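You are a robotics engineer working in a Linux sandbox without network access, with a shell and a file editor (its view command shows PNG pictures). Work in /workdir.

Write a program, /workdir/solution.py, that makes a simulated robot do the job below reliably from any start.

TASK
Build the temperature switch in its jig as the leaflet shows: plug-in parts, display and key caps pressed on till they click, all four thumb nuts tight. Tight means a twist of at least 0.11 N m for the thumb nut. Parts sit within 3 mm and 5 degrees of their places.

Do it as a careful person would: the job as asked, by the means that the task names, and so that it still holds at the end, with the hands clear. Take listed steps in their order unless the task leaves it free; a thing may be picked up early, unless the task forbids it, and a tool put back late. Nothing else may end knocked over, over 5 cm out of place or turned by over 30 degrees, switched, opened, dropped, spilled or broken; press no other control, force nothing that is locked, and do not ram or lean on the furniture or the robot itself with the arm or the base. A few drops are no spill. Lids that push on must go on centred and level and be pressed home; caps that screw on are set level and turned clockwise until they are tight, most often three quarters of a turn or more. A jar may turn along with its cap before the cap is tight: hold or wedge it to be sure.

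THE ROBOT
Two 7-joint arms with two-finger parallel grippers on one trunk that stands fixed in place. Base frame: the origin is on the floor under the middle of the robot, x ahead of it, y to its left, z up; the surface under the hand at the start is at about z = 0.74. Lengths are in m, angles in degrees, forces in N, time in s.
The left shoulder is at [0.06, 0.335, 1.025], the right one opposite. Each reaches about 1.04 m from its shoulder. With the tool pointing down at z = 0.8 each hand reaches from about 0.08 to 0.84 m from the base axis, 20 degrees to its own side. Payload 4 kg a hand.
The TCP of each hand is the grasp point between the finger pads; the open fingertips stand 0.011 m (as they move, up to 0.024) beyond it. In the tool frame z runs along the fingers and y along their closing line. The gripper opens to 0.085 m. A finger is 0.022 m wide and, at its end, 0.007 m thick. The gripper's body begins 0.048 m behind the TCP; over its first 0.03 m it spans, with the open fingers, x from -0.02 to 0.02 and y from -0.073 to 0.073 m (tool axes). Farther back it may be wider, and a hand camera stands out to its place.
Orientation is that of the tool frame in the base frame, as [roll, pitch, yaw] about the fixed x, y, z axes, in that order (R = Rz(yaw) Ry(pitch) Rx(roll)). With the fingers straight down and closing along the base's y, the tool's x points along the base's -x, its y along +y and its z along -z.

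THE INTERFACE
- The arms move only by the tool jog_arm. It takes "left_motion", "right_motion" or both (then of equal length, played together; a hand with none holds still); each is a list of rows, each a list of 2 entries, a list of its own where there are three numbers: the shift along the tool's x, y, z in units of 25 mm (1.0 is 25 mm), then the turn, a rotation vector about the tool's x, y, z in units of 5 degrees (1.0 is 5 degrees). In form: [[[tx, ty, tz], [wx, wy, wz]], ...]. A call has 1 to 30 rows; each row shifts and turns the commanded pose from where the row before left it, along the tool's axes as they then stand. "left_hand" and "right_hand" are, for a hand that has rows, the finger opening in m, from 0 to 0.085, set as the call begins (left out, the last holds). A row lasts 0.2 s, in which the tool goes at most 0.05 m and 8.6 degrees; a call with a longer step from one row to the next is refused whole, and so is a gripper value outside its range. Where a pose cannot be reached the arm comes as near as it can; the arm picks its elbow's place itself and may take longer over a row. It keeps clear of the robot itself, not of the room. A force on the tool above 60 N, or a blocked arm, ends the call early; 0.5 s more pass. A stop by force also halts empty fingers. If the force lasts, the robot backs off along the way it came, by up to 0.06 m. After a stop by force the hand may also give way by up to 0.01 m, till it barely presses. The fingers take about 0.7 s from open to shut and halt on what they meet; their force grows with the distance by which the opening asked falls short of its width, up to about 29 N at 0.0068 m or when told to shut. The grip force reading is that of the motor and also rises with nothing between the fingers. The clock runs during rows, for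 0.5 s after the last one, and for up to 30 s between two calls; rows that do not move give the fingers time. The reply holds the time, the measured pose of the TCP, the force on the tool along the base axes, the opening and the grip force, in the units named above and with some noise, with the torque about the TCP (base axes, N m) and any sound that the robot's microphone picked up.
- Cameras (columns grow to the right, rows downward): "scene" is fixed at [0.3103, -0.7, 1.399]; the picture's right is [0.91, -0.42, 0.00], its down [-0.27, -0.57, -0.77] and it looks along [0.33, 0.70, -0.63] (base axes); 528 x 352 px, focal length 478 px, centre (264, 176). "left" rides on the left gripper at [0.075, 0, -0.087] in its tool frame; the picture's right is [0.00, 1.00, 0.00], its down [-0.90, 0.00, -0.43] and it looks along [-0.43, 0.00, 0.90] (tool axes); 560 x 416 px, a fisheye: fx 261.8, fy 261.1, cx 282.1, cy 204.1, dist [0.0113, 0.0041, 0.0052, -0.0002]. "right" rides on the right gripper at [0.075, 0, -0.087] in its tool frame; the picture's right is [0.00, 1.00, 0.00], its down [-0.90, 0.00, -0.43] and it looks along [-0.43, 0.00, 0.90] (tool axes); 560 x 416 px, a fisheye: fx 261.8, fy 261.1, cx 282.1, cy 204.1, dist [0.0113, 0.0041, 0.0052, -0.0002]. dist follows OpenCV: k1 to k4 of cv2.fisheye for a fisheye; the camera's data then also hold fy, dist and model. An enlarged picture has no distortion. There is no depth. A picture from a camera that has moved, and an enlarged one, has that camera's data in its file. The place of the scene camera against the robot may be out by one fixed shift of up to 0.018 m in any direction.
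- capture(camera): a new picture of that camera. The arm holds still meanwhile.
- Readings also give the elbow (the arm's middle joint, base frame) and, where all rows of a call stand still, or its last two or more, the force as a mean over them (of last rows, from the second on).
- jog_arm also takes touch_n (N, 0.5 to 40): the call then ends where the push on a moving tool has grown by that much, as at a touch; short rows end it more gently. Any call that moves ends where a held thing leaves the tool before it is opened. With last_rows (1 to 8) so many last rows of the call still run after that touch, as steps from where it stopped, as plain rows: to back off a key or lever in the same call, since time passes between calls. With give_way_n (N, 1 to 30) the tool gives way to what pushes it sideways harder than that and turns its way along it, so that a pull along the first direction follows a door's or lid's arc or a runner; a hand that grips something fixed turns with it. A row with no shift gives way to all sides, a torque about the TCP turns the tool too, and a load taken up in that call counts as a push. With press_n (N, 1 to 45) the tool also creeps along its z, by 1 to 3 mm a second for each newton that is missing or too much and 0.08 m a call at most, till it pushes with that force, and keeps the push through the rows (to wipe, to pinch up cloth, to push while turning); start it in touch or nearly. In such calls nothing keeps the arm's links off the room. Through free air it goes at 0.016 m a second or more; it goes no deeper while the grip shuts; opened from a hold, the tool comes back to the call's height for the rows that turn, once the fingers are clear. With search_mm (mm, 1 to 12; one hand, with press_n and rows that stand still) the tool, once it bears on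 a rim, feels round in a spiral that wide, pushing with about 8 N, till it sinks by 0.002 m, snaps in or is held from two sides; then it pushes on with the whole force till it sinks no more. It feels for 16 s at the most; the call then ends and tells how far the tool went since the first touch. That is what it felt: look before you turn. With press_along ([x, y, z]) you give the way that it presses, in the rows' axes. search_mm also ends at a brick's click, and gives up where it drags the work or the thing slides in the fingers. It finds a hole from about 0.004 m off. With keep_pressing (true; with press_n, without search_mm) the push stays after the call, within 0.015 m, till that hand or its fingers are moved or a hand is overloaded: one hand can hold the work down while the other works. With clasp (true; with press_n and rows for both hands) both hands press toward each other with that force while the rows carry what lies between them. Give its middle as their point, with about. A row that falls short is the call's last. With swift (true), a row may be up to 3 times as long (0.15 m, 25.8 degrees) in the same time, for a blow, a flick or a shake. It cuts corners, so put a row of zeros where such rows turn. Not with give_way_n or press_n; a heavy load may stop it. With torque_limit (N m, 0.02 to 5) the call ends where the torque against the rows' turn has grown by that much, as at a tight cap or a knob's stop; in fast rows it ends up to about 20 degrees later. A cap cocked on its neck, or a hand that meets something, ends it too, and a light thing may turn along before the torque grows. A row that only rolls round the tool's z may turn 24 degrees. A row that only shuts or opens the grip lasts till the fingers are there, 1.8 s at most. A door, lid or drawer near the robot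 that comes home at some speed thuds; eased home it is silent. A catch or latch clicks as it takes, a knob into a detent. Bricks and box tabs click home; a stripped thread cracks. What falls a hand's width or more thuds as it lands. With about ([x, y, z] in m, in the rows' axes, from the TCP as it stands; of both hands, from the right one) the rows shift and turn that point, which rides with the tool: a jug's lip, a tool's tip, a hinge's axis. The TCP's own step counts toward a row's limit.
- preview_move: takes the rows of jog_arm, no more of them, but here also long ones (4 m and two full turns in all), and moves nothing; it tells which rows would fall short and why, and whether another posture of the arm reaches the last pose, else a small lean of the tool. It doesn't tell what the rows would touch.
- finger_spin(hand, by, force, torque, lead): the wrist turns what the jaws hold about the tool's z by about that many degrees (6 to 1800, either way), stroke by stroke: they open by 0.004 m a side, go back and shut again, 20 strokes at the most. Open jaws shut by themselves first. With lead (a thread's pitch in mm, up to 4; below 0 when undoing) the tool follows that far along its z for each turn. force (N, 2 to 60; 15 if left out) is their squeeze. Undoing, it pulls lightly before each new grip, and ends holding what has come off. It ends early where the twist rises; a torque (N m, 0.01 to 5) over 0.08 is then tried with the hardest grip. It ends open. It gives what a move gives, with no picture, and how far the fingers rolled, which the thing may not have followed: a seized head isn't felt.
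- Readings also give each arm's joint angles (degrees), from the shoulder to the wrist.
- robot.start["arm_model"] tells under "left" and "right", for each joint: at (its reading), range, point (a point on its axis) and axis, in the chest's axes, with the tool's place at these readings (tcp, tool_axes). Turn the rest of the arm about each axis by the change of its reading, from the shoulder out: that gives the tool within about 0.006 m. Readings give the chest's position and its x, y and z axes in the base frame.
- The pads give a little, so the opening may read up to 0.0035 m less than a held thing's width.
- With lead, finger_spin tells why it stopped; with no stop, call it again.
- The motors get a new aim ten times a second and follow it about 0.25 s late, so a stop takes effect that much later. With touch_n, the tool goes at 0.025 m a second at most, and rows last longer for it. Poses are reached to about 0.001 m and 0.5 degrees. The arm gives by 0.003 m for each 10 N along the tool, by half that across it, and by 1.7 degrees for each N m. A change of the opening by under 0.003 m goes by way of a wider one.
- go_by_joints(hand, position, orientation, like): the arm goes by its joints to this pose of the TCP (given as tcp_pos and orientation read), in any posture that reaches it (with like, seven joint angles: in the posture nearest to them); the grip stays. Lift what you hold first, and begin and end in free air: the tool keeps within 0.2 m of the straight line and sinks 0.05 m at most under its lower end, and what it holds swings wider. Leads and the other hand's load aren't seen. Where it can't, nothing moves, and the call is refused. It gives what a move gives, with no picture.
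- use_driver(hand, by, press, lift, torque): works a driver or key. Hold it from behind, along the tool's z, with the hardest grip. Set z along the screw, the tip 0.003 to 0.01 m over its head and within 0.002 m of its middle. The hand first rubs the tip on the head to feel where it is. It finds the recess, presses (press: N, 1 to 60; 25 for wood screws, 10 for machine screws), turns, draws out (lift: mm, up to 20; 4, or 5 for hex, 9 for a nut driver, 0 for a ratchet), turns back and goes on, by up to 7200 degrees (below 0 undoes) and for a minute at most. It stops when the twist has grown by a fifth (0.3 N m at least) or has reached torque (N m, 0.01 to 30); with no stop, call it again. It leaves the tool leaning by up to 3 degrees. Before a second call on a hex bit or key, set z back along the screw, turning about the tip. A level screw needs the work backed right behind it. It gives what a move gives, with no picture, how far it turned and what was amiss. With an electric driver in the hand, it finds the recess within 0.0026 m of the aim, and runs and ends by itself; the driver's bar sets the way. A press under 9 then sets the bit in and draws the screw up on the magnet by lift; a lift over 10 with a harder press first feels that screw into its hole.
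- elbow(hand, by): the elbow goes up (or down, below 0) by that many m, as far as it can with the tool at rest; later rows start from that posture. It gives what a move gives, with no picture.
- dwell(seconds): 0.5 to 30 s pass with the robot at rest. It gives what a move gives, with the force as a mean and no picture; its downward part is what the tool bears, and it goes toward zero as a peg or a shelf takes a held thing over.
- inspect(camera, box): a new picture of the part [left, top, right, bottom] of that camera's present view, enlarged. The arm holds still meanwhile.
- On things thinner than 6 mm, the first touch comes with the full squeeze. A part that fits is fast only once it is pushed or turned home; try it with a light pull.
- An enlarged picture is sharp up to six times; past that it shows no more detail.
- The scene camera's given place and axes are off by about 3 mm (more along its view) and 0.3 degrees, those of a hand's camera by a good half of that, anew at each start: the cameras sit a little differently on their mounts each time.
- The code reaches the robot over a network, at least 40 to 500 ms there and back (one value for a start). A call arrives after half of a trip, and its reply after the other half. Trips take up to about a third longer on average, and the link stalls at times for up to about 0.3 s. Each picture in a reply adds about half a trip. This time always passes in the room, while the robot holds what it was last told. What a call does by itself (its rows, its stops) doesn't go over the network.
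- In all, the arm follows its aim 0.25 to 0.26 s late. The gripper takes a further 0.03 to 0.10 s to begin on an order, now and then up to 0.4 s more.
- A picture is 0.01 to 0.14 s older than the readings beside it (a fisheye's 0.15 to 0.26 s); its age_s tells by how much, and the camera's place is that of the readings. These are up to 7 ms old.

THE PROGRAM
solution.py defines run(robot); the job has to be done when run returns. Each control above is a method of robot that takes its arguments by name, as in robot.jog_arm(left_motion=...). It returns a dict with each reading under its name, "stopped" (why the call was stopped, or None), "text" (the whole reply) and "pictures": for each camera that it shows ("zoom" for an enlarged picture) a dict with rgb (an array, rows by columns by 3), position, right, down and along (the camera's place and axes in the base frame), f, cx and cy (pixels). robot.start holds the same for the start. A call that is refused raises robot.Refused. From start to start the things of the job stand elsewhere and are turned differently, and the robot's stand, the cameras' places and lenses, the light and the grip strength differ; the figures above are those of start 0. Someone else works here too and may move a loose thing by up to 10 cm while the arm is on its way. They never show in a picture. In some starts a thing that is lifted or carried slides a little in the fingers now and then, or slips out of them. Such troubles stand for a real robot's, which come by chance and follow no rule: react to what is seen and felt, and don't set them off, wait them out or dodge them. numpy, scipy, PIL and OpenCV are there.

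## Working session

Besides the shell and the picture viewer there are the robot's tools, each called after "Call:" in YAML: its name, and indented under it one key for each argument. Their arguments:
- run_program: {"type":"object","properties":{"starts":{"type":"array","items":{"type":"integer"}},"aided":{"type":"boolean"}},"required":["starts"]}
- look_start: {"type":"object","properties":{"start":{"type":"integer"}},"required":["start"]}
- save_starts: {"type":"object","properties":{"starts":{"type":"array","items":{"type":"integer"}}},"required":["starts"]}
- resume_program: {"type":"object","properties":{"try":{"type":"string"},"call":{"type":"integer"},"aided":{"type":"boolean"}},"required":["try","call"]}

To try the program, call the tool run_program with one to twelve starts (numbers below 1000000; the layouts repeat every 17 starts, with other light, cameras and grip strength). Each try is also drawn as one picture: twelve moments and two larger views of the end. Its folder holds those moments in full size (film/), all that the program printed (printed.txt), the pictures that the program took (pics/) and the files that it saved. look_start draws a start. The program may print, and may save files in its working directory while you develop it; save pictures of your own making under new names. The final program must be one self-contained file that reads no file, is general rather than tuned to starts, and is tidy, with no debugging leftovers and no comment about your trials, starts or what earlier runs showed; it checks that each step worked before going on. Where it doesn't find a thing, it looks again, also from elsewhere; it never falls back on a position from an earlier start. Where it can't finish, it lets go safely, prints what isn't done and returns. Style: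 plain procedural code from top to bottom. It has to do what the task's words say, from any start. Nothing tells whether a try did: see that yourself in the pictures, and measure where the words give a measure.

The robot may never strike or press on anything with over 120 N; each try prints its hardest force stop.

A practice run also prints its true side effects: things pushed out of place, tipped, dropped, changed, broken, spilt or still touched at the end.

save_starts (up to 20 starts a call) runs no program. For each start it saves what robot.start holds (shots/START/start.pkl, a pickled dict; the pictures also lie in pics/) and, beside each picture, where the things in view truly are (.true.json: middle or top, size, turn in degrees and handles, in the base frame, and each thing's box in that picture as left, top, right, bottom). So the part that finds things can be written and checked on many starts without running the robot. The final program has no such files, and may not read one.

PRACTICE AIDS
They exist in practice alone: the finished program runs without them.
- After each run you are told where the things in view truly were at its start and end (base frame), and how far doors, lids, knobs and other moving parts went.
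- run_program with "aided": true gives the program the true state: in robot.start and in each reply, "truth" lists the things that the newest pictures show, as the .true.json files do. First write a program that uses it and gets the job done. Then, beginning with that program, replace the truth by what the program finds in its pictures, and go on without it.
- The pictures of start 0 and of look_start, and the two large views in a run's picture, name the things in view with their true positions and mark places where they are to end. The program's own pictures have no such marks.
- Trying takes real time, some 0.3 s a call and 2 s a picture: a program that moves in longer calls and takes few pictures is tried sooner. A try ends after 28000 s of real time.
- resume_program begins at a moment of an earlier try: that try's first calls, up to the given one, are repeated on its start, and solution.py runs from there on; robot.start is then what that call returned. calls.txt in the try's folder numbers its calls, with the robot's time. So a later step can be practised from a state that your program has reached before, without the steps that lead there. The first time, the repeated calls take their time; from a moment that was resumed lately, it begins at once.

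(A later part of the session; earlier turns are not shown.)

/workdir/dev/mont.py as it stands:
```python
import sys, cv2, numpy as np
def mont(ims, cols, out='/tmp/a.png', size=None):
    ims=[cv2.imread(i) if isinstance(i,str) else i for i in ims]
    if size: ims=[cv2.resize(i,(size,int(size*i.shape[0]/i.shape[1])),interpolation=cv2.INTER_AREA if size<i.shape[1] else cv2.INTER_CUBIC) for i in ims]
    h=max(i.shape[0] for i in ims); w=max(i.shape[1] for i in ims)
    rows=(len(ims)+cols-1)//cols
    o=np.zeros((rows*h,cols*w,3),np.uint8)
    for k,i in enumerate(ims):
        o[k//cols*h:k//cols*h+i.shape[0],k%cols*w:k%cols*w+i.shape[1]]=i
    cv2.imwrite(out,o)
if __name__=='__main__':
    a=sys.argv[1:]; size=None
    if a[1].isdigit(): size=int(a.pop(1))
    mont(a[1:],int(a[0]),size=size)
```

```bash
cd /workdir; d=$(ls -d runs/* | tail -1); cut -c1-420 $d/printed.txt | head -60; tail -1 $d/calls.txt; python3 dev/mont.py 7 280 $d/pics/*zoom.png
```

```text
309 gripped [664.1 130.2 778.4] F [-0.05, 0.03, 0.03] w 51.0 36.4  
(3, array([-0.1, -0.6,  0.2]))
323 dboard touch [590.5 -31.3 804. ] F [0.1, 0.5, 1.6] w 51.0 36.8 stopped in row 7 (left hand): the force  
324  press 5 [590.7 -31.4 803.8] F [-0.31, 1.54, 3.35] w 51.0 36.9  
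[('display board', [0.59, -0.031, 0.79], [0.786, 0.795], -90.0, 0)]
341 gripped [499.2  78.  778.6] F [-0.27, -0.02, -0.1] w 10.8 37.0  
(2, array([-0.1,  0.1,  0.2]))
352 green touch [579.2 -64.8 818.9] F [0.4, 0.8, 0.9] w 10.8 36.5 stopped in row 7 (left hand): the force  
354  press 8 [579.3 -65.  818.5] F [-0.97, 0.5, 6.18] w 10.8 36.4  
355  press 14 [579.6 -64.5 817.3] F [-2.63, 3.26, 11.83] w 10.8 37.0  {'heard': 'snap'}
[('key cap', [0.578, -0.065, 0.797], [0.791, 0.803], 27.0, 0)]
374 gripped [ 595.6 -127.2  777. ] F [0.06, -0.17, 0.27] w 10.8 37.1  
(3, array([ 1. , -0.1,  0.4]))
387 cap touch [579.2   3.3 817.5] F [0.1, -0.1, 0.6] w 10.8 36.5 stopped in row 6 (right hand): the force 
389  press 8 [580.2   3.7 816.7] F [-1.29, -1.22, 5.96] w 10.8 37.4  
391  press 14 [579.9   3.9 815.8] F [-3.3, -2.77, 12.09] w 10.8 36.8  {'heard': 'snap'}
408 gripped [ 516.  -157.2  777.4] F [0.11, -0.02, -0.01] w 10.7 36.8  
(3, array([-0.1, -1. , -0.2]))
421 cap touch [601.8   2.8 817.1] F [-0.3, -0.5, 0.5] w 10.7 36.5 stopped in row 5 (right hand): the force {'heard': 'snap'}
423  press 8 [602.3   3.2 816.8] F [-1.15, -0.75, 6.13] w 10.7 36.7  
424  press 14 [602.8   3.6 816.6] F [-2.07, -1.59, 12.44] w 10.7 37.2  
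[('key cap', [0.601, 0.003, 0.797], [0.791, 0.803], 64.0, 0), ('key cap', [0.578, 0.003, 0.797], [0.791, 0.803], -156.0, 0), ('key cap', [0.578, -0.065, 0.797], [0.791, 0.803], 27.0, 0)]
437 gripped [680.1 -34.9 781.1] F [0.02, 0.02, -0.24] w 24.1 37.2  
(1, array([-0.1,  0. , -0.2]))
446 display touch [590.2 -30.2 820.1] F [-0.2, 0.2, 0.1] w 24.1 36.6 stopped in row 4 (right hand): the force 
448  press 8 [590.4 -29.7 817.2] F [-0.97, -0.74, 4.96] w 24.1 36.8  {'heard': 'snap'}
450  press 14 [590.6 -29.4 817.1] F [-2.45, -1.51, 12.16] w 24.1 37.0  
451  press 20 [591.  -29.4 816.9] F [-4.4, -1.8, 18.18] w 24.1 36.7  
[('display module', [0.591, -0.03, 0.793], [0.787, 0.799], 90.0, 0)]
469 gripped [754.6 130.4 796.4] F [0.02, 0.04, 0.1] w 59.0 36.4  
(3, array([-0.9,  0.4,  0.3]))
484 cover touch [590.5 -31.7 832.3] F [0.4, 0.1, 0.5] w 59.0 36.6 stopped in row 8 (left hand): the force  
485  press 8 [590.6 -31.9 831.9] F [-0.6, -0.57, 5.33] w 59.0 36.7  
[('case cover', [0.591, -0.032, 0.785], [0.765, 0.805], -90.0, 0)]
[array([ 565.24, -194.14]), array([ 565.12, -191.14])]
518 gripped [ 564.5 -193.5  779.3] F [-0.02, -0.09, -0.14] w 14.7 36.4  
(1, array([-0.1, -0.2,  0.8]))
529 nut touch [611.8 -82.5 833.5] F [-0.7, -1.3, 0.7] w 14.7 37.1 stopped in row 3 (right hand): the force 
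530  press 4 [612.2 -82.4 833.3] F [-1.1, -0.26, 3.25] w 14.7 36.1  
592 spin [610.  -81.3 828.6] F [0.11, -0.27, -0.1] w 22.5 0.0  {'fingers rolled': 920.0, 'strokes': 6}
0]]
fingers rolled: 920.0
strokes: 6  [-179.2, 0.2, -154.8]
663 spin [610.1 -82.6 827.2] F [-0.18, -0.03, -0.19] w 22.5 0.1  {'fingers rolled': 900.0, 'strokes': 6}
0]]
fingers rolled: 900.0
strokes: 6  [179.9, -0.2, -154.9]
724 spin [610.6 -82.1 827. ] F [0.08, 0.1, 0.16] w 22.5 0.0 the twist at the wrist rose to the torqu {'fingers rolled': 553.0, 'strokes': 6}
0]]
fingers rolled: 553.0
strokes: 6
stopped: the twist at the wrist rose to the torque asked for  [179.3, 0.8, 1.1]
[array([ 615.37, -309.89]), array([ 615.11, -307.25])]
752 gripped [ 614.7 -308.2  780.5] F [0.2, -0.23, -0.09] w 14.7 37.1  
(1, array([ 0. , -0.3,  0. ]))
765 nut touch [570.2 -82.9 831.1] F [0.7, 0.0, 0.3] w 14.7 36.7 stopped in row 5 (right hand): the force 
767  press 4 [570.1 -82.9 831. ] F [1.18, 0.14, 3.45] w 14.7 36.8  
829 spin [569.6 -81.4 828.7] F [0.15, -0.05, 0.08] w 22.7 0.0  {'fingers rolled': 1020.0, 'strokes': 6}
0]]
fingers rolled: 1020.0
381 946.0 s inspect
```

View /tmp/a.png

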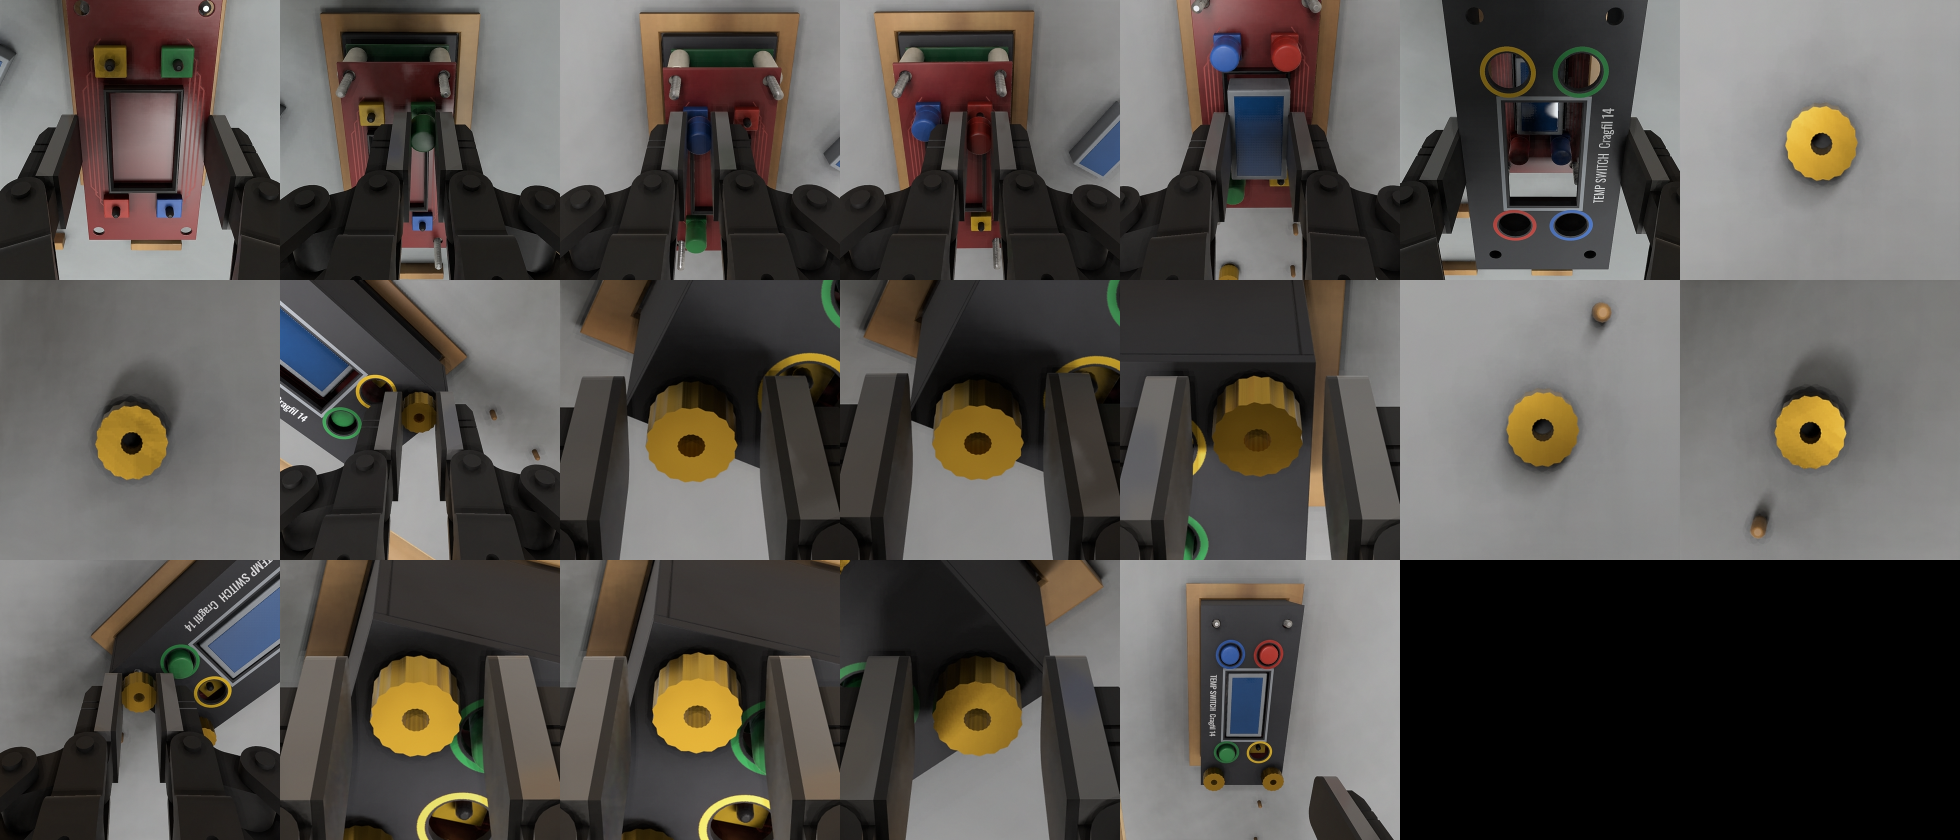

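```bash
cd /workdir && ls -la . dev runs && cat dev/exp.py
```

```text
.:
total 36
drwxr-xr-x  7 agent agent 4096 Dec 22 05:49 .
drwxr-xr-x 22 root  root  4096 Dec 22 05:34 ..
drwxr-xr-x  3 agent agent 4096 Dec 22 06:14 dev
drwxr-xr-x  2 agent agent 4096 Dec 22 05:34 pics
drwxr-xr-x 13 agent agent 4096 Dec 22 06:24 runs
drwxr-xr-x 19 agent agent 4096 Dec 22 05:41 shots
-rw-r--r--  1 agent agent 3302 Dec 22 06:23 solution.py
drwxr-xr-x  3 agent agent 4096 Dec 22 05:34 start0

dev:
total 36
drwxr-xr-x 3 agent agent 4096 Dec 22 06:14 .
drwxr-xr-x 7 agent agent 4096 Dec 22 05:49 ..
drwxr-xr-x 2 agent agent 4096 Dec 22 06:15 __pycache__
-rw-r--r-- 1 agent agent 2563 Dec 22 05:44 base.py
-rw-r--r-- 1 agent agent 4557 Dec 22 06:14 exp.py
-rw-r--r-- 1 agent agent 4694 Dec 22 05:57 fit0.py
-rw-r--r-- 1 agent agent  701 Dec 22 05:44 mont.py

runs:
total 52
drwxr-xr-x 13 agent agent 4096 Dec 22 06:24 .
drwxr-xr-x  7 agent agent 4096 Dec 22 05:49 ..
drwxr-xr-x  4 agent agent 4096 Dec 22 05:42 002_start0
drwxr-xr-x  4 agent agent 4096 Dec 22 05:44 003_start0
drwxr-xr-x  4 agent agent 4096 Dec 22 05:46 004_start0
drwxr-xr-x  4 agent agent 4096 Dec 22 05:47 005_start0
drwxr-xr-x  4 agent agent 4096 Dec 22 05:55 006_start8
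drwxr-xr-x  4 agent agent 4096 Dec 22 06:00 007_start8
drwxr-xr-x  4 agent agent 4096 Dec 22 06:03 008_start8
drwxr-xr-x  4 agent agent 4096 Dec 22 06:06 009_start9
drwxr-xr-x  4 agent agent 4096 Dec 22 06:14 010_start8
drwxr-xr-x  4 agent agent 4096 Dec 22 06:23 011_start8
drwxr-xr-x  4 agent agent 4096 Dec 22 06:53 012_start8
import numpy as np, pickle, cv2
from types import SimpleNamespace
from scipy.spatial.transform import Rotation as Rot
np.set_printoptions(precision=2,suppress=True,linewidth=200)
W = SimpleNamespace()
SIDE = {'left': 1, 'right': -1}
DOWN = np.diag([-1., 1., -1.]); UP = np.array([0., 0., 1.]); STILL = [[0, 0, 0], [0, 0, 0]]
def turn(v): return Rot.from_rotvec(np.radians(np.asarray(v, float))).as_matrix()
def Rz(d): return turn([0, 0, d])
def rotvec(R): return np.degrees(Rot.from_matrix(R).as_rotvec())
def unit(v): return v / np.linalg.norm(v, axis=-1, keepdims=True)
def init(robot):
    W.robot = robot; W.last = robot.start; W.aim = {h: tcp(h) for h in SIDE}
def tcp(h):
    return np.array(W.last[h + '_tcp_pos']) * 1000, Rot.from_euler('xyz', W.last[h + '_orientation'], degrees=True).as_matrix()
def posture(h, p, R, swivel=25):
    s = np.array([60, 335 * SIDE[h], 1025.]); w = p - 309.5 * R[:, 2]; d = np.linalg.norm(w - s); u = (w - s) / d
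    side = unit(np.cross(UP, u)); a = min((d * d + 420.8 ** 2 - 314.4 ** 2) / (2 * d), 420.8)
    e = s + a * u + np.sqrt(420.8 ** 2 - a * a) * (np.cos(np.radians(swivel)) * np.cross(u, side) + np.sin(np.radians(swivel)) * SIDE[h] * side)
    f = R.T @ unit(w - e)
    return d, np.degrees(np.arccos(f[2])), -np.degrees(np.arctan2(SIDE[h] * f[1], f[0]))
def split(R):
    ax = np.cross(-UP, R[:, 2]); s = np.linalg.norm(ax)
    lean = ax / max(s, 1e-9) * np.degrees(np.arctan2(s, -R[2, 2])); F = turn(-lean) @ R
    return lean, np.degrees(np.arctan2(-F[1, 0], -F[0, 0]))
def path(h, p0, R0, p1, R1, step=45):
    l0, y0 = split(R0); l1, y1 = split(R1)
    dy = (y1 - y0 + 180) % 360 - 180
    if abs(dy) > 20 or np.linalg.norm(p1-p0)>100:
        guess = -SIDE[h] * (posture(h, p1, R1)[2] - (W.last[h+'_joint angles'][6] if np.linalg.norm(p0-tcp(h)[0])<5 else posture(h, p0, R0)[2]))
        dy += 360 * round((guess - dy) / 360)
    n = max(1, int(np.ceil(max(np.linalg.norm(p1 - p0) / step, (abs(dy) + np.linalg.norm(l1 - l0)) / 8))))
    return [(p0 + (p1 - p0) * t, turn(l0 + (l1 - l0) * t) @ Rz(y0 + dy * t) @ DOWN) for t in np.arange(1, n + 1) / n]
def send(h, rows, opening=None, **kw):
    if opening is not None: kw[h + '_hand'] = float(np.clip(opening, 0, 85)) / 1000
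    W.last = W.robot.jog_arm(**{h + '_motion': rows}, **kw)
    return W.last
def move(h, p, R=None, opening=None, step=45, rest=0, **kw):
    p0, R0 = W.aim[h]; p = np.array(p, float); R = R0 if R is None else R
    rows = []
    for q, Q in path(h, p0, R0, p, R, step):
        rows.append([(R0.T @ (q - p0) / 25).tolist(), (rotvec(R0.T @ Q) / 5).tolist()]); p0, R0 = q, Q
    rows += [STILL] * rest
    for i in range(0, len(rows), 30):
        if send(h, rows[i:i + 30], opening, **kw)['stopped']:
            W.aim[h] = tcp(h); return False
    pm, Rm = tcp(h)
    k = 1 if np.linalg.norm(pm - p) > 4 else 0.3
    W.aim[h] = p + k * (pm - p), R @ turn(k * rotvec(R.T @ Rm))
    return True
def travel(h, p, R, opening=None, z=880):
    p0, R0 = W.aim[h]
    if p0[2] < z - 5: move(h, [p0[0], p0[1], z], R0, step=25)
    move(h, [p[0], p[1], max(z, p[2])], R, opening)
    move(h, p, R, step=25)
def settle(h, p, R, tol=0.35, tries=6):
    for i in range(tries):
        e = tcp(h)[0] - p
        if np.hypot(*e[:2]) < tol: break
        a = W.aim[h][0]
        move(h, np.array(p) - [0.3*e[0], 0.3*e[1], 0], R, rest=1)
    return i, tcp(h)[0] - p
def grip(h, w, n=4): return send(h, [STILL] * n, w)
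def tip(w): return np.interp(w, [0, 12, 24, 38, 51, 70, 85], [24.4, 24.5, 24.3, 23.0, 21.0, 16.7, 11.4])
def pr(h, s):
    r = W.last; p, R = tcp(h)
    extra = {k: v for k, v in r.items() if not k.startswith(('left_', 'right_', 'chest', 'left joints', 'right joints','stopped in')) and k not in ('text', 't', 'pictures', 'truth', 'stopped', 'arm_model')}
    print(f"{r['t']:.0f} {s}", p, 'F', r.get(h + '_mean force', r[h + '_ft_force']), 'w', round(r[h + '_opening'] * 1000, 1), r[h + '_grip_force'], (r['stopped'] or '')[:40], extra or '')
def zoom(h, P, half=45):
    c = W.robot.start['pictures'].get(h) or dict(f=261.8, fy=261.1, cx=282.1, cy=204.1)
    p, R = tcp(h); A = R @ np.array([[0, -.9026, -.4305], [1, 0, 0], [0, -.4305, .9026]]); q = A.T @ (np.array(P) - p - R @ [75, 0, -86.5])
    th = np.arctan2(np.hypot(q[0], q[1]), q[2]); d = q[:2] / max(np.hypot(q[0], q[1]), 1e-9)
    u, v = c['cx'] + c['f'] * th * d[0], c['cy'] + c['fy'] * th * d[1]
    return W.robot.inspect(camera=h, box=[int(round(x)) for x in (max(0,u - half), max(0,v - half), min(560,u + half), min(416,v + half))])['pictures']['zoom']
```

```bash
cd /workdir && cat dev/fit0.py && cat dev/mont.py && cat solution.py
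```

```text
import numpy as np, cv2, pickle
from scipy.spatial.transform import Rotation as Rot
from scipy.optimize import least_squares
np.set_printoptions(precision=3,suppress=True,linewidth=200)
def view(pic):
    A=np.array([pic['right'],pic['down'],pic['along']]).T
    u,_,vt=np.linalg.svd(A)
    return dict(o=np.array(pic['position']),A=u@vt,f=pic['f'],c=np.array([pic['cx'],pic['cy']])-0.5,rgb=pic['rgb'],img=cv2.GaussianBlur(pic['rgb'].astype(np.float32),(0,0),0.8))
def corrected(v,m):
    w=dict(v); w['o']=v['o']+v['A']@(m[:3]*1e-3); w['A']=v['A']@Rot.from_rotvec(np.radians(m[3:6])).as_matrix(); return w
def project(v,P):
    q=(P-v['o'])@v['A']; return v['c']+v['f']*q[...,:2]/q[...,2:]
def rectify(v,c,z,half,px=0.00015,yaw=-90):
    xs=np.arange(-half[0],half[0],px); ys=np.arange(half[1],-half[1],-px)
    X,Y=np.meshgrid(xs,ys); a=np.radians(yaw)
    P=np.stack([c[0]+X*np.cos(a)-Y*np.sin(a),c[1]+X*np.sin(a)+Y*np.cos(a),np.full_like(X,z)],-1)
    uv=project(v,P).astype(np.float32)
    im=cv2.remap(v['rgb'],uv[...,0],uv[...,1],cv2.INTER_CUBIC)[...,::-1].copy()
    for k in range(-70,71,10):
        u=int((k*1e-3+half[0])/px); cv2.line(im,(u,0),(u,12),(0,255,255),1); cv2.putText(im,str(k),(u-10,25),0,0.4,(0,255,255))
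        u=int((half[1]-k*1e-3)/px); cv2.line(im,(0,u),(12,u),(0,255,255),1); cv2.putText(im,str(k),(14,u+4),0,0.4,(0,255,255))
    return im
def seg(a,b,n=12):
    a,b=np.array(a,float),np.array(b,float); t=np.linspace(.12,.88,n)[:,None]
    return np.hstack([a+(b-a)*t,np.tile((b-a)/np.linalg.norm(b-a),(n,1))])
def rect(x,y,w,h,z,n=10):
    c=[(x-w/2,y-h/2,z),(x+w/2,y-h/2,z),(x+w/2,y+h/2,z),(x-w/2,y+h/2,z)]
    return np.vstack([seg(c[i],c[(i+1)%4],n) for i in range(4)])
def circ(x,y,r,z,n=20):
    a=np.arange(n)*2*np.pi/n
    return np.stack([x+r*np.cos(a),y+r*np.sin(a),0*a+z,-np.sin(a),np.cos(a),0*a],1)
def find_edges(v,uv,nrm,rng):
    s=np.arange(-rng-1,rng+1.01,0.5); tan=nrm[:,::-1]*[1,-1]
    prof=0
    for t in (-1.5,0,1.5):
        g=(uv[:,None]+nrm[:,None]*s[None,:,None]+tan[:,None]*t).astype(np.float32)
        prof=prof+cv2.remap(v['img'],g[...,0],g[...,1],cv2.INTER_LINEAR,borderMode=cv2.BORDER_REPLICATE)/3
    d=np.linalg.norm(prof[:,2:]-prof[:,:-2],axis=2); s=s[1:-1]
    sc=d*np.exp(-0.5*(s/(0.7*rng))**2)
    peak=np.zeros_like(d,bool); peak[:,1:-1]=(d[:,1:-1]>=d[:,:-2])&(d[:,1:-1]>d[:,2:])
    k=np.clip(np.argmax(sc*peak,1),1,len(s)-2); i=np.arange(len(k))
    a,b,c=d[i,k-1],d[i,k],d[i,k+1]
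    off=s[k]+0.25*(a-c)/np.minimum(a-2*b+c,-1e-6)
    ok=peak[i,k]&(b>3)&(uv.min(1)>5)&(uv.max(1)<555)
    return np.where(ok,off,0),np.where(ok,np.minimum(b/12,1),0)
def solve(fun,x0,ranges,prior=None):
    """fun(x)->list of (view, world samples Nx6, visible)"""
    x=np.array(x0,float)
    for rng in ranges:
        obs=[]
        for v,E,vis in fun(x):
            uv=project(v,E[:,:3]); t=project(v,E[:,:3]+1e-4*E[:,3:6])-uv; t/=np.linalg.norm(t,axis=1)[:,None]
            n=t[:,::-1]*[-1,1]; off,w=find_edges(v,uv,n,rng); obs.append((uv+n*off[:,None],n,w*vis))
        def res(x):
            r=[w*((project(v,E[:,:3])-q)*n).sum(1) for (v,E,_),(q,n,w) in zip(fun(x),obs)]
            return np.concatenate(r+[(x-x0)*(0.02 if prior is None else prior)])
        x=least_squares(res,x,loss='cauchy',f_scale=max(0.4,rng/6),max_nfev=10).x
    r=res(x)[:-len(x)]; print('median abs res',np.median(np.abs(r[r!=0])),'frac<1',np.mean(np.abs(r[r!=0])<1))
    return x
def place(E,p,R):
    return np.hstack([E[:,:3]*1e-3@R.T+p,E[:,3:6]@R.T])
def Rz(d): return Rot.from_euler('z',d,degrees=True).as_matrix()
def draw(v,E,vis=None,s=2):
    im=cv2.resize(v['rgb'][...,::-1],None,fx=s,fy=s,interpolation=cv2.INTER_CUBIC)
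    for k,(u,w) in enumerate(project(v,E[:,:3])):
        if vis is None or np.broadcast_to(vis,len(E))[k]: cv2.circle(im,(int(round((u+.5)*s-.5)),int(round((w+.5)*s-.5))),1,(255,0,255),-1)
    return im
def rbox(a,b,c,r):
    d=np.array([[1,0,0],[0,1,0],[0,0,1],[1,1,0],[1,0,1],[0,1,1],[1,1,1]],float); d/=np.linalg.norm(d,axis=1)[:,None]
    return np.vstack([(np.array([a,b,c])/2-r+r*d)*[i,j,k] for i in(1,-1) for j in(1,-1) for k in(1,-1)])
def rcyl(D,H,rt,rb,n=48):
    a=np.arange(n)*2*np.pi/n; out=[]
    for s,r in((1,rt),(-1,rb)):
        for t in (0,np.pi/4,np.pi/2):
            q=D/2-r+r*np.cos(t); out.append(np.stack([q*np.cos(a),q*np.sin(a),0*a+s*(H/2-r+r*np.sin(t))],1))
    return np.vstack(out)
def hull_samples(v,P,n=70):
    uv=project(v,P); h=cv2.convexHull(uv.astype(np.float32),returnPoints=False)[:,0]; g=np.roll(h,-1)
    L=np.linalg.norm(uv[g]-uv[h],axis=1); c=np.concatenate([[0],np.cumsum(L)]); s=(np.arange(n)+.5)/n*c[-1]
    k=np.searchsorted(c,s)-1; return h[k],g[k],((s-c[k])/L[k])[:,None]
import sys, cv2, numpy as np
def mont(ims, cols, out='/tmp/a.png', size=None):
    ims=[cv2.imread(i) if isinstance(i,str) else i for i in ims]
    if size: ims=[cv2.resize(i,(size,int(size*i.shape[0]/i.shape[1])),interpolation=cv2.INTER_AREA if size<i.shape[1] else cv2.INTER_CUBIC) for i in ims]
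    h=max(i.shape[0] for i in ims); w=max(i.shape[1] for i in ims)
    rows=(len(ims)+cols-1)//cols
    o=np.zeros((rows*h,cols*w,3),np.uint8)
    for k,i in enumerate(ims):
        o[k//cols*h:k//cols*h+i.shape[0],k%cols*w:k%cols*w+i.shape[1]]=i
    cv2.imwrite(out,o)
if __name__=='__main__':
    a=sys.argv[1:]; size=None
    if a[1].isdigit(): size=int(a.pop(1))
    mont(a[1:],int(a[0]),size=size)
import sys, os
sys.path.insert(0, '/workdir/dev')
from exp import *
J=np.array([590.6,-30.6,756.7])
def at(X,Y): return J[:2]+[Y,-X]
def pick(h,xy,tipz,yaw,w,extra=8,z=880):
    R=Rz(yaw)@DOWN; p=np.array([*xy,tipz+tip(w)])
    travel(h,p+[0,0,28],R,w+extra,z)
    move(h,p,step=10,rest=1); settle(h,p,R,0.5,3); p=tcp(h)[0]
    grip(h,0,3); pr(h,'gripped'); return tcp(h)[0]-np.array([*xy,0])
def insert(h,name,xy,z_near,yaw,off,w,press=0,half=45,step=2,release=True):
    R=Rz(yaw)@DOWN; p=np.array([*xy,z_near])
    travel(h,p+[0,0,10],R); move(h,p,step=4,rest=1); print(settle(h,p,R,0.4,4)); zoom(h,tcp(h)[0]-[0,0,25],100)
    move(h,p-[0,0,50],R,step=step,touch_n=4); pr(h,name+' touch')
    for f in press or ():
        send(h,[STILL]*4,press_n=f); W.aim[h]=tcp(h); pr(h,f' press {f}')
    if release:
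        grip(h,w+5,2)
        move(h,tcp(h)[0]+[0,0,40],step=10)
def tr(n): return [(t['name'],t['centre'],t['foot_top_z'],t['yaw'],t['tilt']) for t in W.last['truth'] if abs(t['centre'][0]-.59)<.03 and abs(t['centre'][1]+.03)<.06 and n in t['name']]
def nut_xy(h,xy):
    out=[]
    for yaw in (-60,-240):
        R=Rz(yaw)@DOWN; travel(h,np.array([*xy,850])-R@[50,0,0],R,85,z=850); send(h,[STILL]*2)
        c=zoom(h,[*xy,760],40); im=cv2.GaussianBlur(c['rgb'],(0,0),1.5).astype(float)+1
        m=((im[...,2]/im[...,1]<0.6)&(im[...,0]/im[...,1]>1.15)).astype(np.uint8)
        n,l,st,ce=cv2.connectedComponentsWithStats(m); k=1+np.argmax(st[1:,4])
        d=(ce[k]+.5-[c['cx'],c['cy']])/c['f']; r=c['along']+d[0]*c['right']+d[1]*c['down']
        out.append((c['position']+r*(.757-c['position'][2])/r[2])[:2]*1000)
    print(out); return np.mean(out,0)
def run(robot):
    init(robot)
    travel('right',[450,-380,1000],Rz(-60)@DOWN)
    h='left'
    o=pick(h,[664,130],757.5,90,51)
    insert(h,'dboard',J[:2],o[2]-760+803+2,90,o,51,half=110,press=[5],step=4); print(tr('display board'))
    o=pick(h,[499,77],750.6+3,90,11)
    insert(h,'green',at(34,-11.5),o[2]-750.6+795+2,90,o,11,press=[8,14]); print(tr('key'))
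    travel(h,[450,380,1000],Rz(60)@DOWN)
    h='right'
    for xy,X,Y in [([596,-127],-34,-11.5),([516,-157],-34,11.5)]:
        o=pick(h,xy,750.6+3,-90,11)
        insert(h,'cap',at(X,Y),o[2]-750.6+795+2,-90,o,11,press=[8,14])
    print(tr('key'))
    o=pick(h,[680,-35],750.6+5.5,57-180,24)
    insert(h,'display',at(0,0),o[2]-750.6+787.2+4.2+2,-90,o,24,press=[8,14,20]); print(tr('display m'))
    travel(h,[450,-380,1000],Rz(-60)@DOWN)
    h='left'
    o=pick(h,[755,130],791.6-15,90,59,z=850)
    insert(h,'cover',at(0,0),o[2]-750.6+803+2,90,o,59,press=[8],step=4); print(tr('cover'))
    travel(h,[450,380,1000],Rz(60)@DOWN)
    h='right'
    for xy,X,Y,yaw in [([566,-194],52,20.5,-135),([615,-309],52,-20.5,-45)]:
        xy=nut_xy(h,xy)
        o=pick(h,xy,750.6+4,-200,15)
        insert(h,'nut',at(X,Y),o[2]-750.6+803+2,yaw,o,15,press=[4],release=False)
        for k in range(3):
            W.last=robot.finger_spin(hand=h,by=1080,force=20,torque=0.14,lead=0.7); W.aim[h]=tcp(h); pr(h,'spin'); print(W.last['text'].split('chest axes')[1][50:], W.last['text'][:200].split('t: ')[0], W.last[h+'_orientation'])
            zoom(h,tcp(h)[0]-[0,0,25],45)
        move(h,tcp(h)[0]+[0,0,40],step=10)
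    travel(h,[560,-30,900],Rz(-90)@DOWN,85); zoom(h,J+[0,0,40],100)
```

```bash
cd /workdir && ls shots/0 shots/0/pics && python3 -c "
import json,glob
t=json.load(open(sorted(glob.glob('shots/0/pics/*scene*.true.json'))[0]))
print(type(t), len(t))
for x in (t if isinstance(t,list) else t.get('things',t)): print(x)
" | cut -c1-330; python3 dev/mont.py 3 528 $(for i in 0 3 5 6 7 9; do ls shots/$i/pics/*scene.png; done)
```

```text
shots/0:
pics
start.pkl

shots/0/pics:
000_left.json
000_left.png
000_left.true.json
000_right.json
000_right.png
000_right.true.json
000_scene.json
000_scene.png
000_scene.true.json
<class 'dict'> 2
{'name': 'power board', 'centre': [0.58, 0.13, 0.763], 'size': [0.116, 0.051, 0.007], 'yaw': -90.0, 'tilt': 0, 'foot_top_z': [0.76, 0.767], 'box': [195, 131, 235, 165]}
{'name': 'board pillar', 'centre': [0.523, -0.226, 0.762], 'size': [0.01, 0.01, 0.022], 'yaw': 101.0, 'tilt': 0, 'foot_top_z': [0.751, 0.773], 'box': [255, 262, 261, 275]}
{'name': 'board pillar', 'centre': [0.531, -0.199, 0.762], 'size': [0.01, 0.01, 0.022], 'yaw': -62.0, 'tilt': 0, 'foot_top_z': [0.751, 0.773], 'box': [252, 249, 258, 262]}
{'name': 'board pillar', 'centre': [0.537, -0.078, 0.762], 'size': [0.01, 0.01, 0.022], 'yaw': -109.0, 'tilt': 0, 'foot_top_z': [0.751, 0.773], 'box': [229, 205, 235, 217]}
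{'name': 'board pillar', 'centre': [0.576, -0.347, 0.762], 'size': [0.01, 0.01, 0.022], 'yaw': 176.0, 'tilt': 0, 'foot_top_z': [0.751, 0.773], 'box': [318, 306, 326, 320]}
{'name': 'display board', 'centre': [0.664, 0.13, 0.765], 'size': [0.116, 0.051, 0.009], 'yaw': -90.0, 'tilt': 0, 'foot_top_z': [0.76, 0.769], 'box': [229, 125, 270, 155]}
{'name': 'case cover', 'centre': [0.839, 0.287, 0.76], 'size': [0.124, 0.059, 0.041], 'yaw': -89.0, 'tilt': 0, 'foot_top_z': [0.74, 0.781], 'box': [268, 73, 307, 112]}
{'name': 'plug-in relay', 'centre': [0.459, 0.11, 0.748], 'size': [0.016, 0.019, 0.017], 'yaw': -15.0, 'tilt': 90, 'foot_top_z': [0.74, 0.755], 'box': [159, 165, 171, 178]}
{'name': 'blade fuse', 'centre': [0.7, 0.311, 0.76], 'size': [0.006, 0.019, 0.018], 'yaw': -140.0, 'tilt': 0, 'foot_top_z': [0.751, 0.769]}
{'name': 'buzzer', 'centre': [0.656, 0.307, 0.758], 'size': [0.012, 0.012, 0.015], 'yaw': 50.0, 'tilt': 0, 'foot_top_z': [0.751, 0.766]}
{'name': 'output connector', 'centre': [0.762, 0.012, 0.759], 'size': [0.012, 0.02, 0.016], 'yaw': -133.0, 'tilt': 0, 'foot_top_z': [0.751, 0.767], 'box': [306, 151, 317, 161]}
{'name': 'display module', 'centre': [0.673, -0.056, 0.757], 'size': [0.044, 0.024, 0.012], 'yaw': -148.0, 'tilt': 0, 'foot_top_z': [0.751, 0.762], 'box': [279, 176, 300, 196]}
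{'name': 'key cap', 'centre': [0.763, -0.313, 0.757], 'size': [0.011, 0.011, 0.012], 'yaw': 161.0, 'tilt': 0, 'foot_top_z': [0.751, 0.763], 'box': [402, 255, 410, 264]}
{'name': 'key cap', 'centre': [0.514, 0.13, 0.757], 'size': [0.011, 0.011, 0.012], 'yaw': 160.0, 'tilt': 0, 'foot_top_z': [0.751, 0.763], 'box': [183, 153, 189, 160]}
{'name': 'key cap', 'centre': [0.809, -0.359, 0.746], 'size': [0.011, 0.011, 0.012], 'yaw': -108.0, 'tilt': 0, 'foot_top_z': [0.74, 0.752], 'box': [440, 270, 448, 279]}
{'name': 'key cap', 'centre': [0.651, -0.234, 0.757], 'size': [0.011, 0.011, 0.012], 'yaw': -139.0, 'tilt': 0, 'foot_top_z': [0.751, 0.763], 'box': [322, 245, 329, 254]}
```

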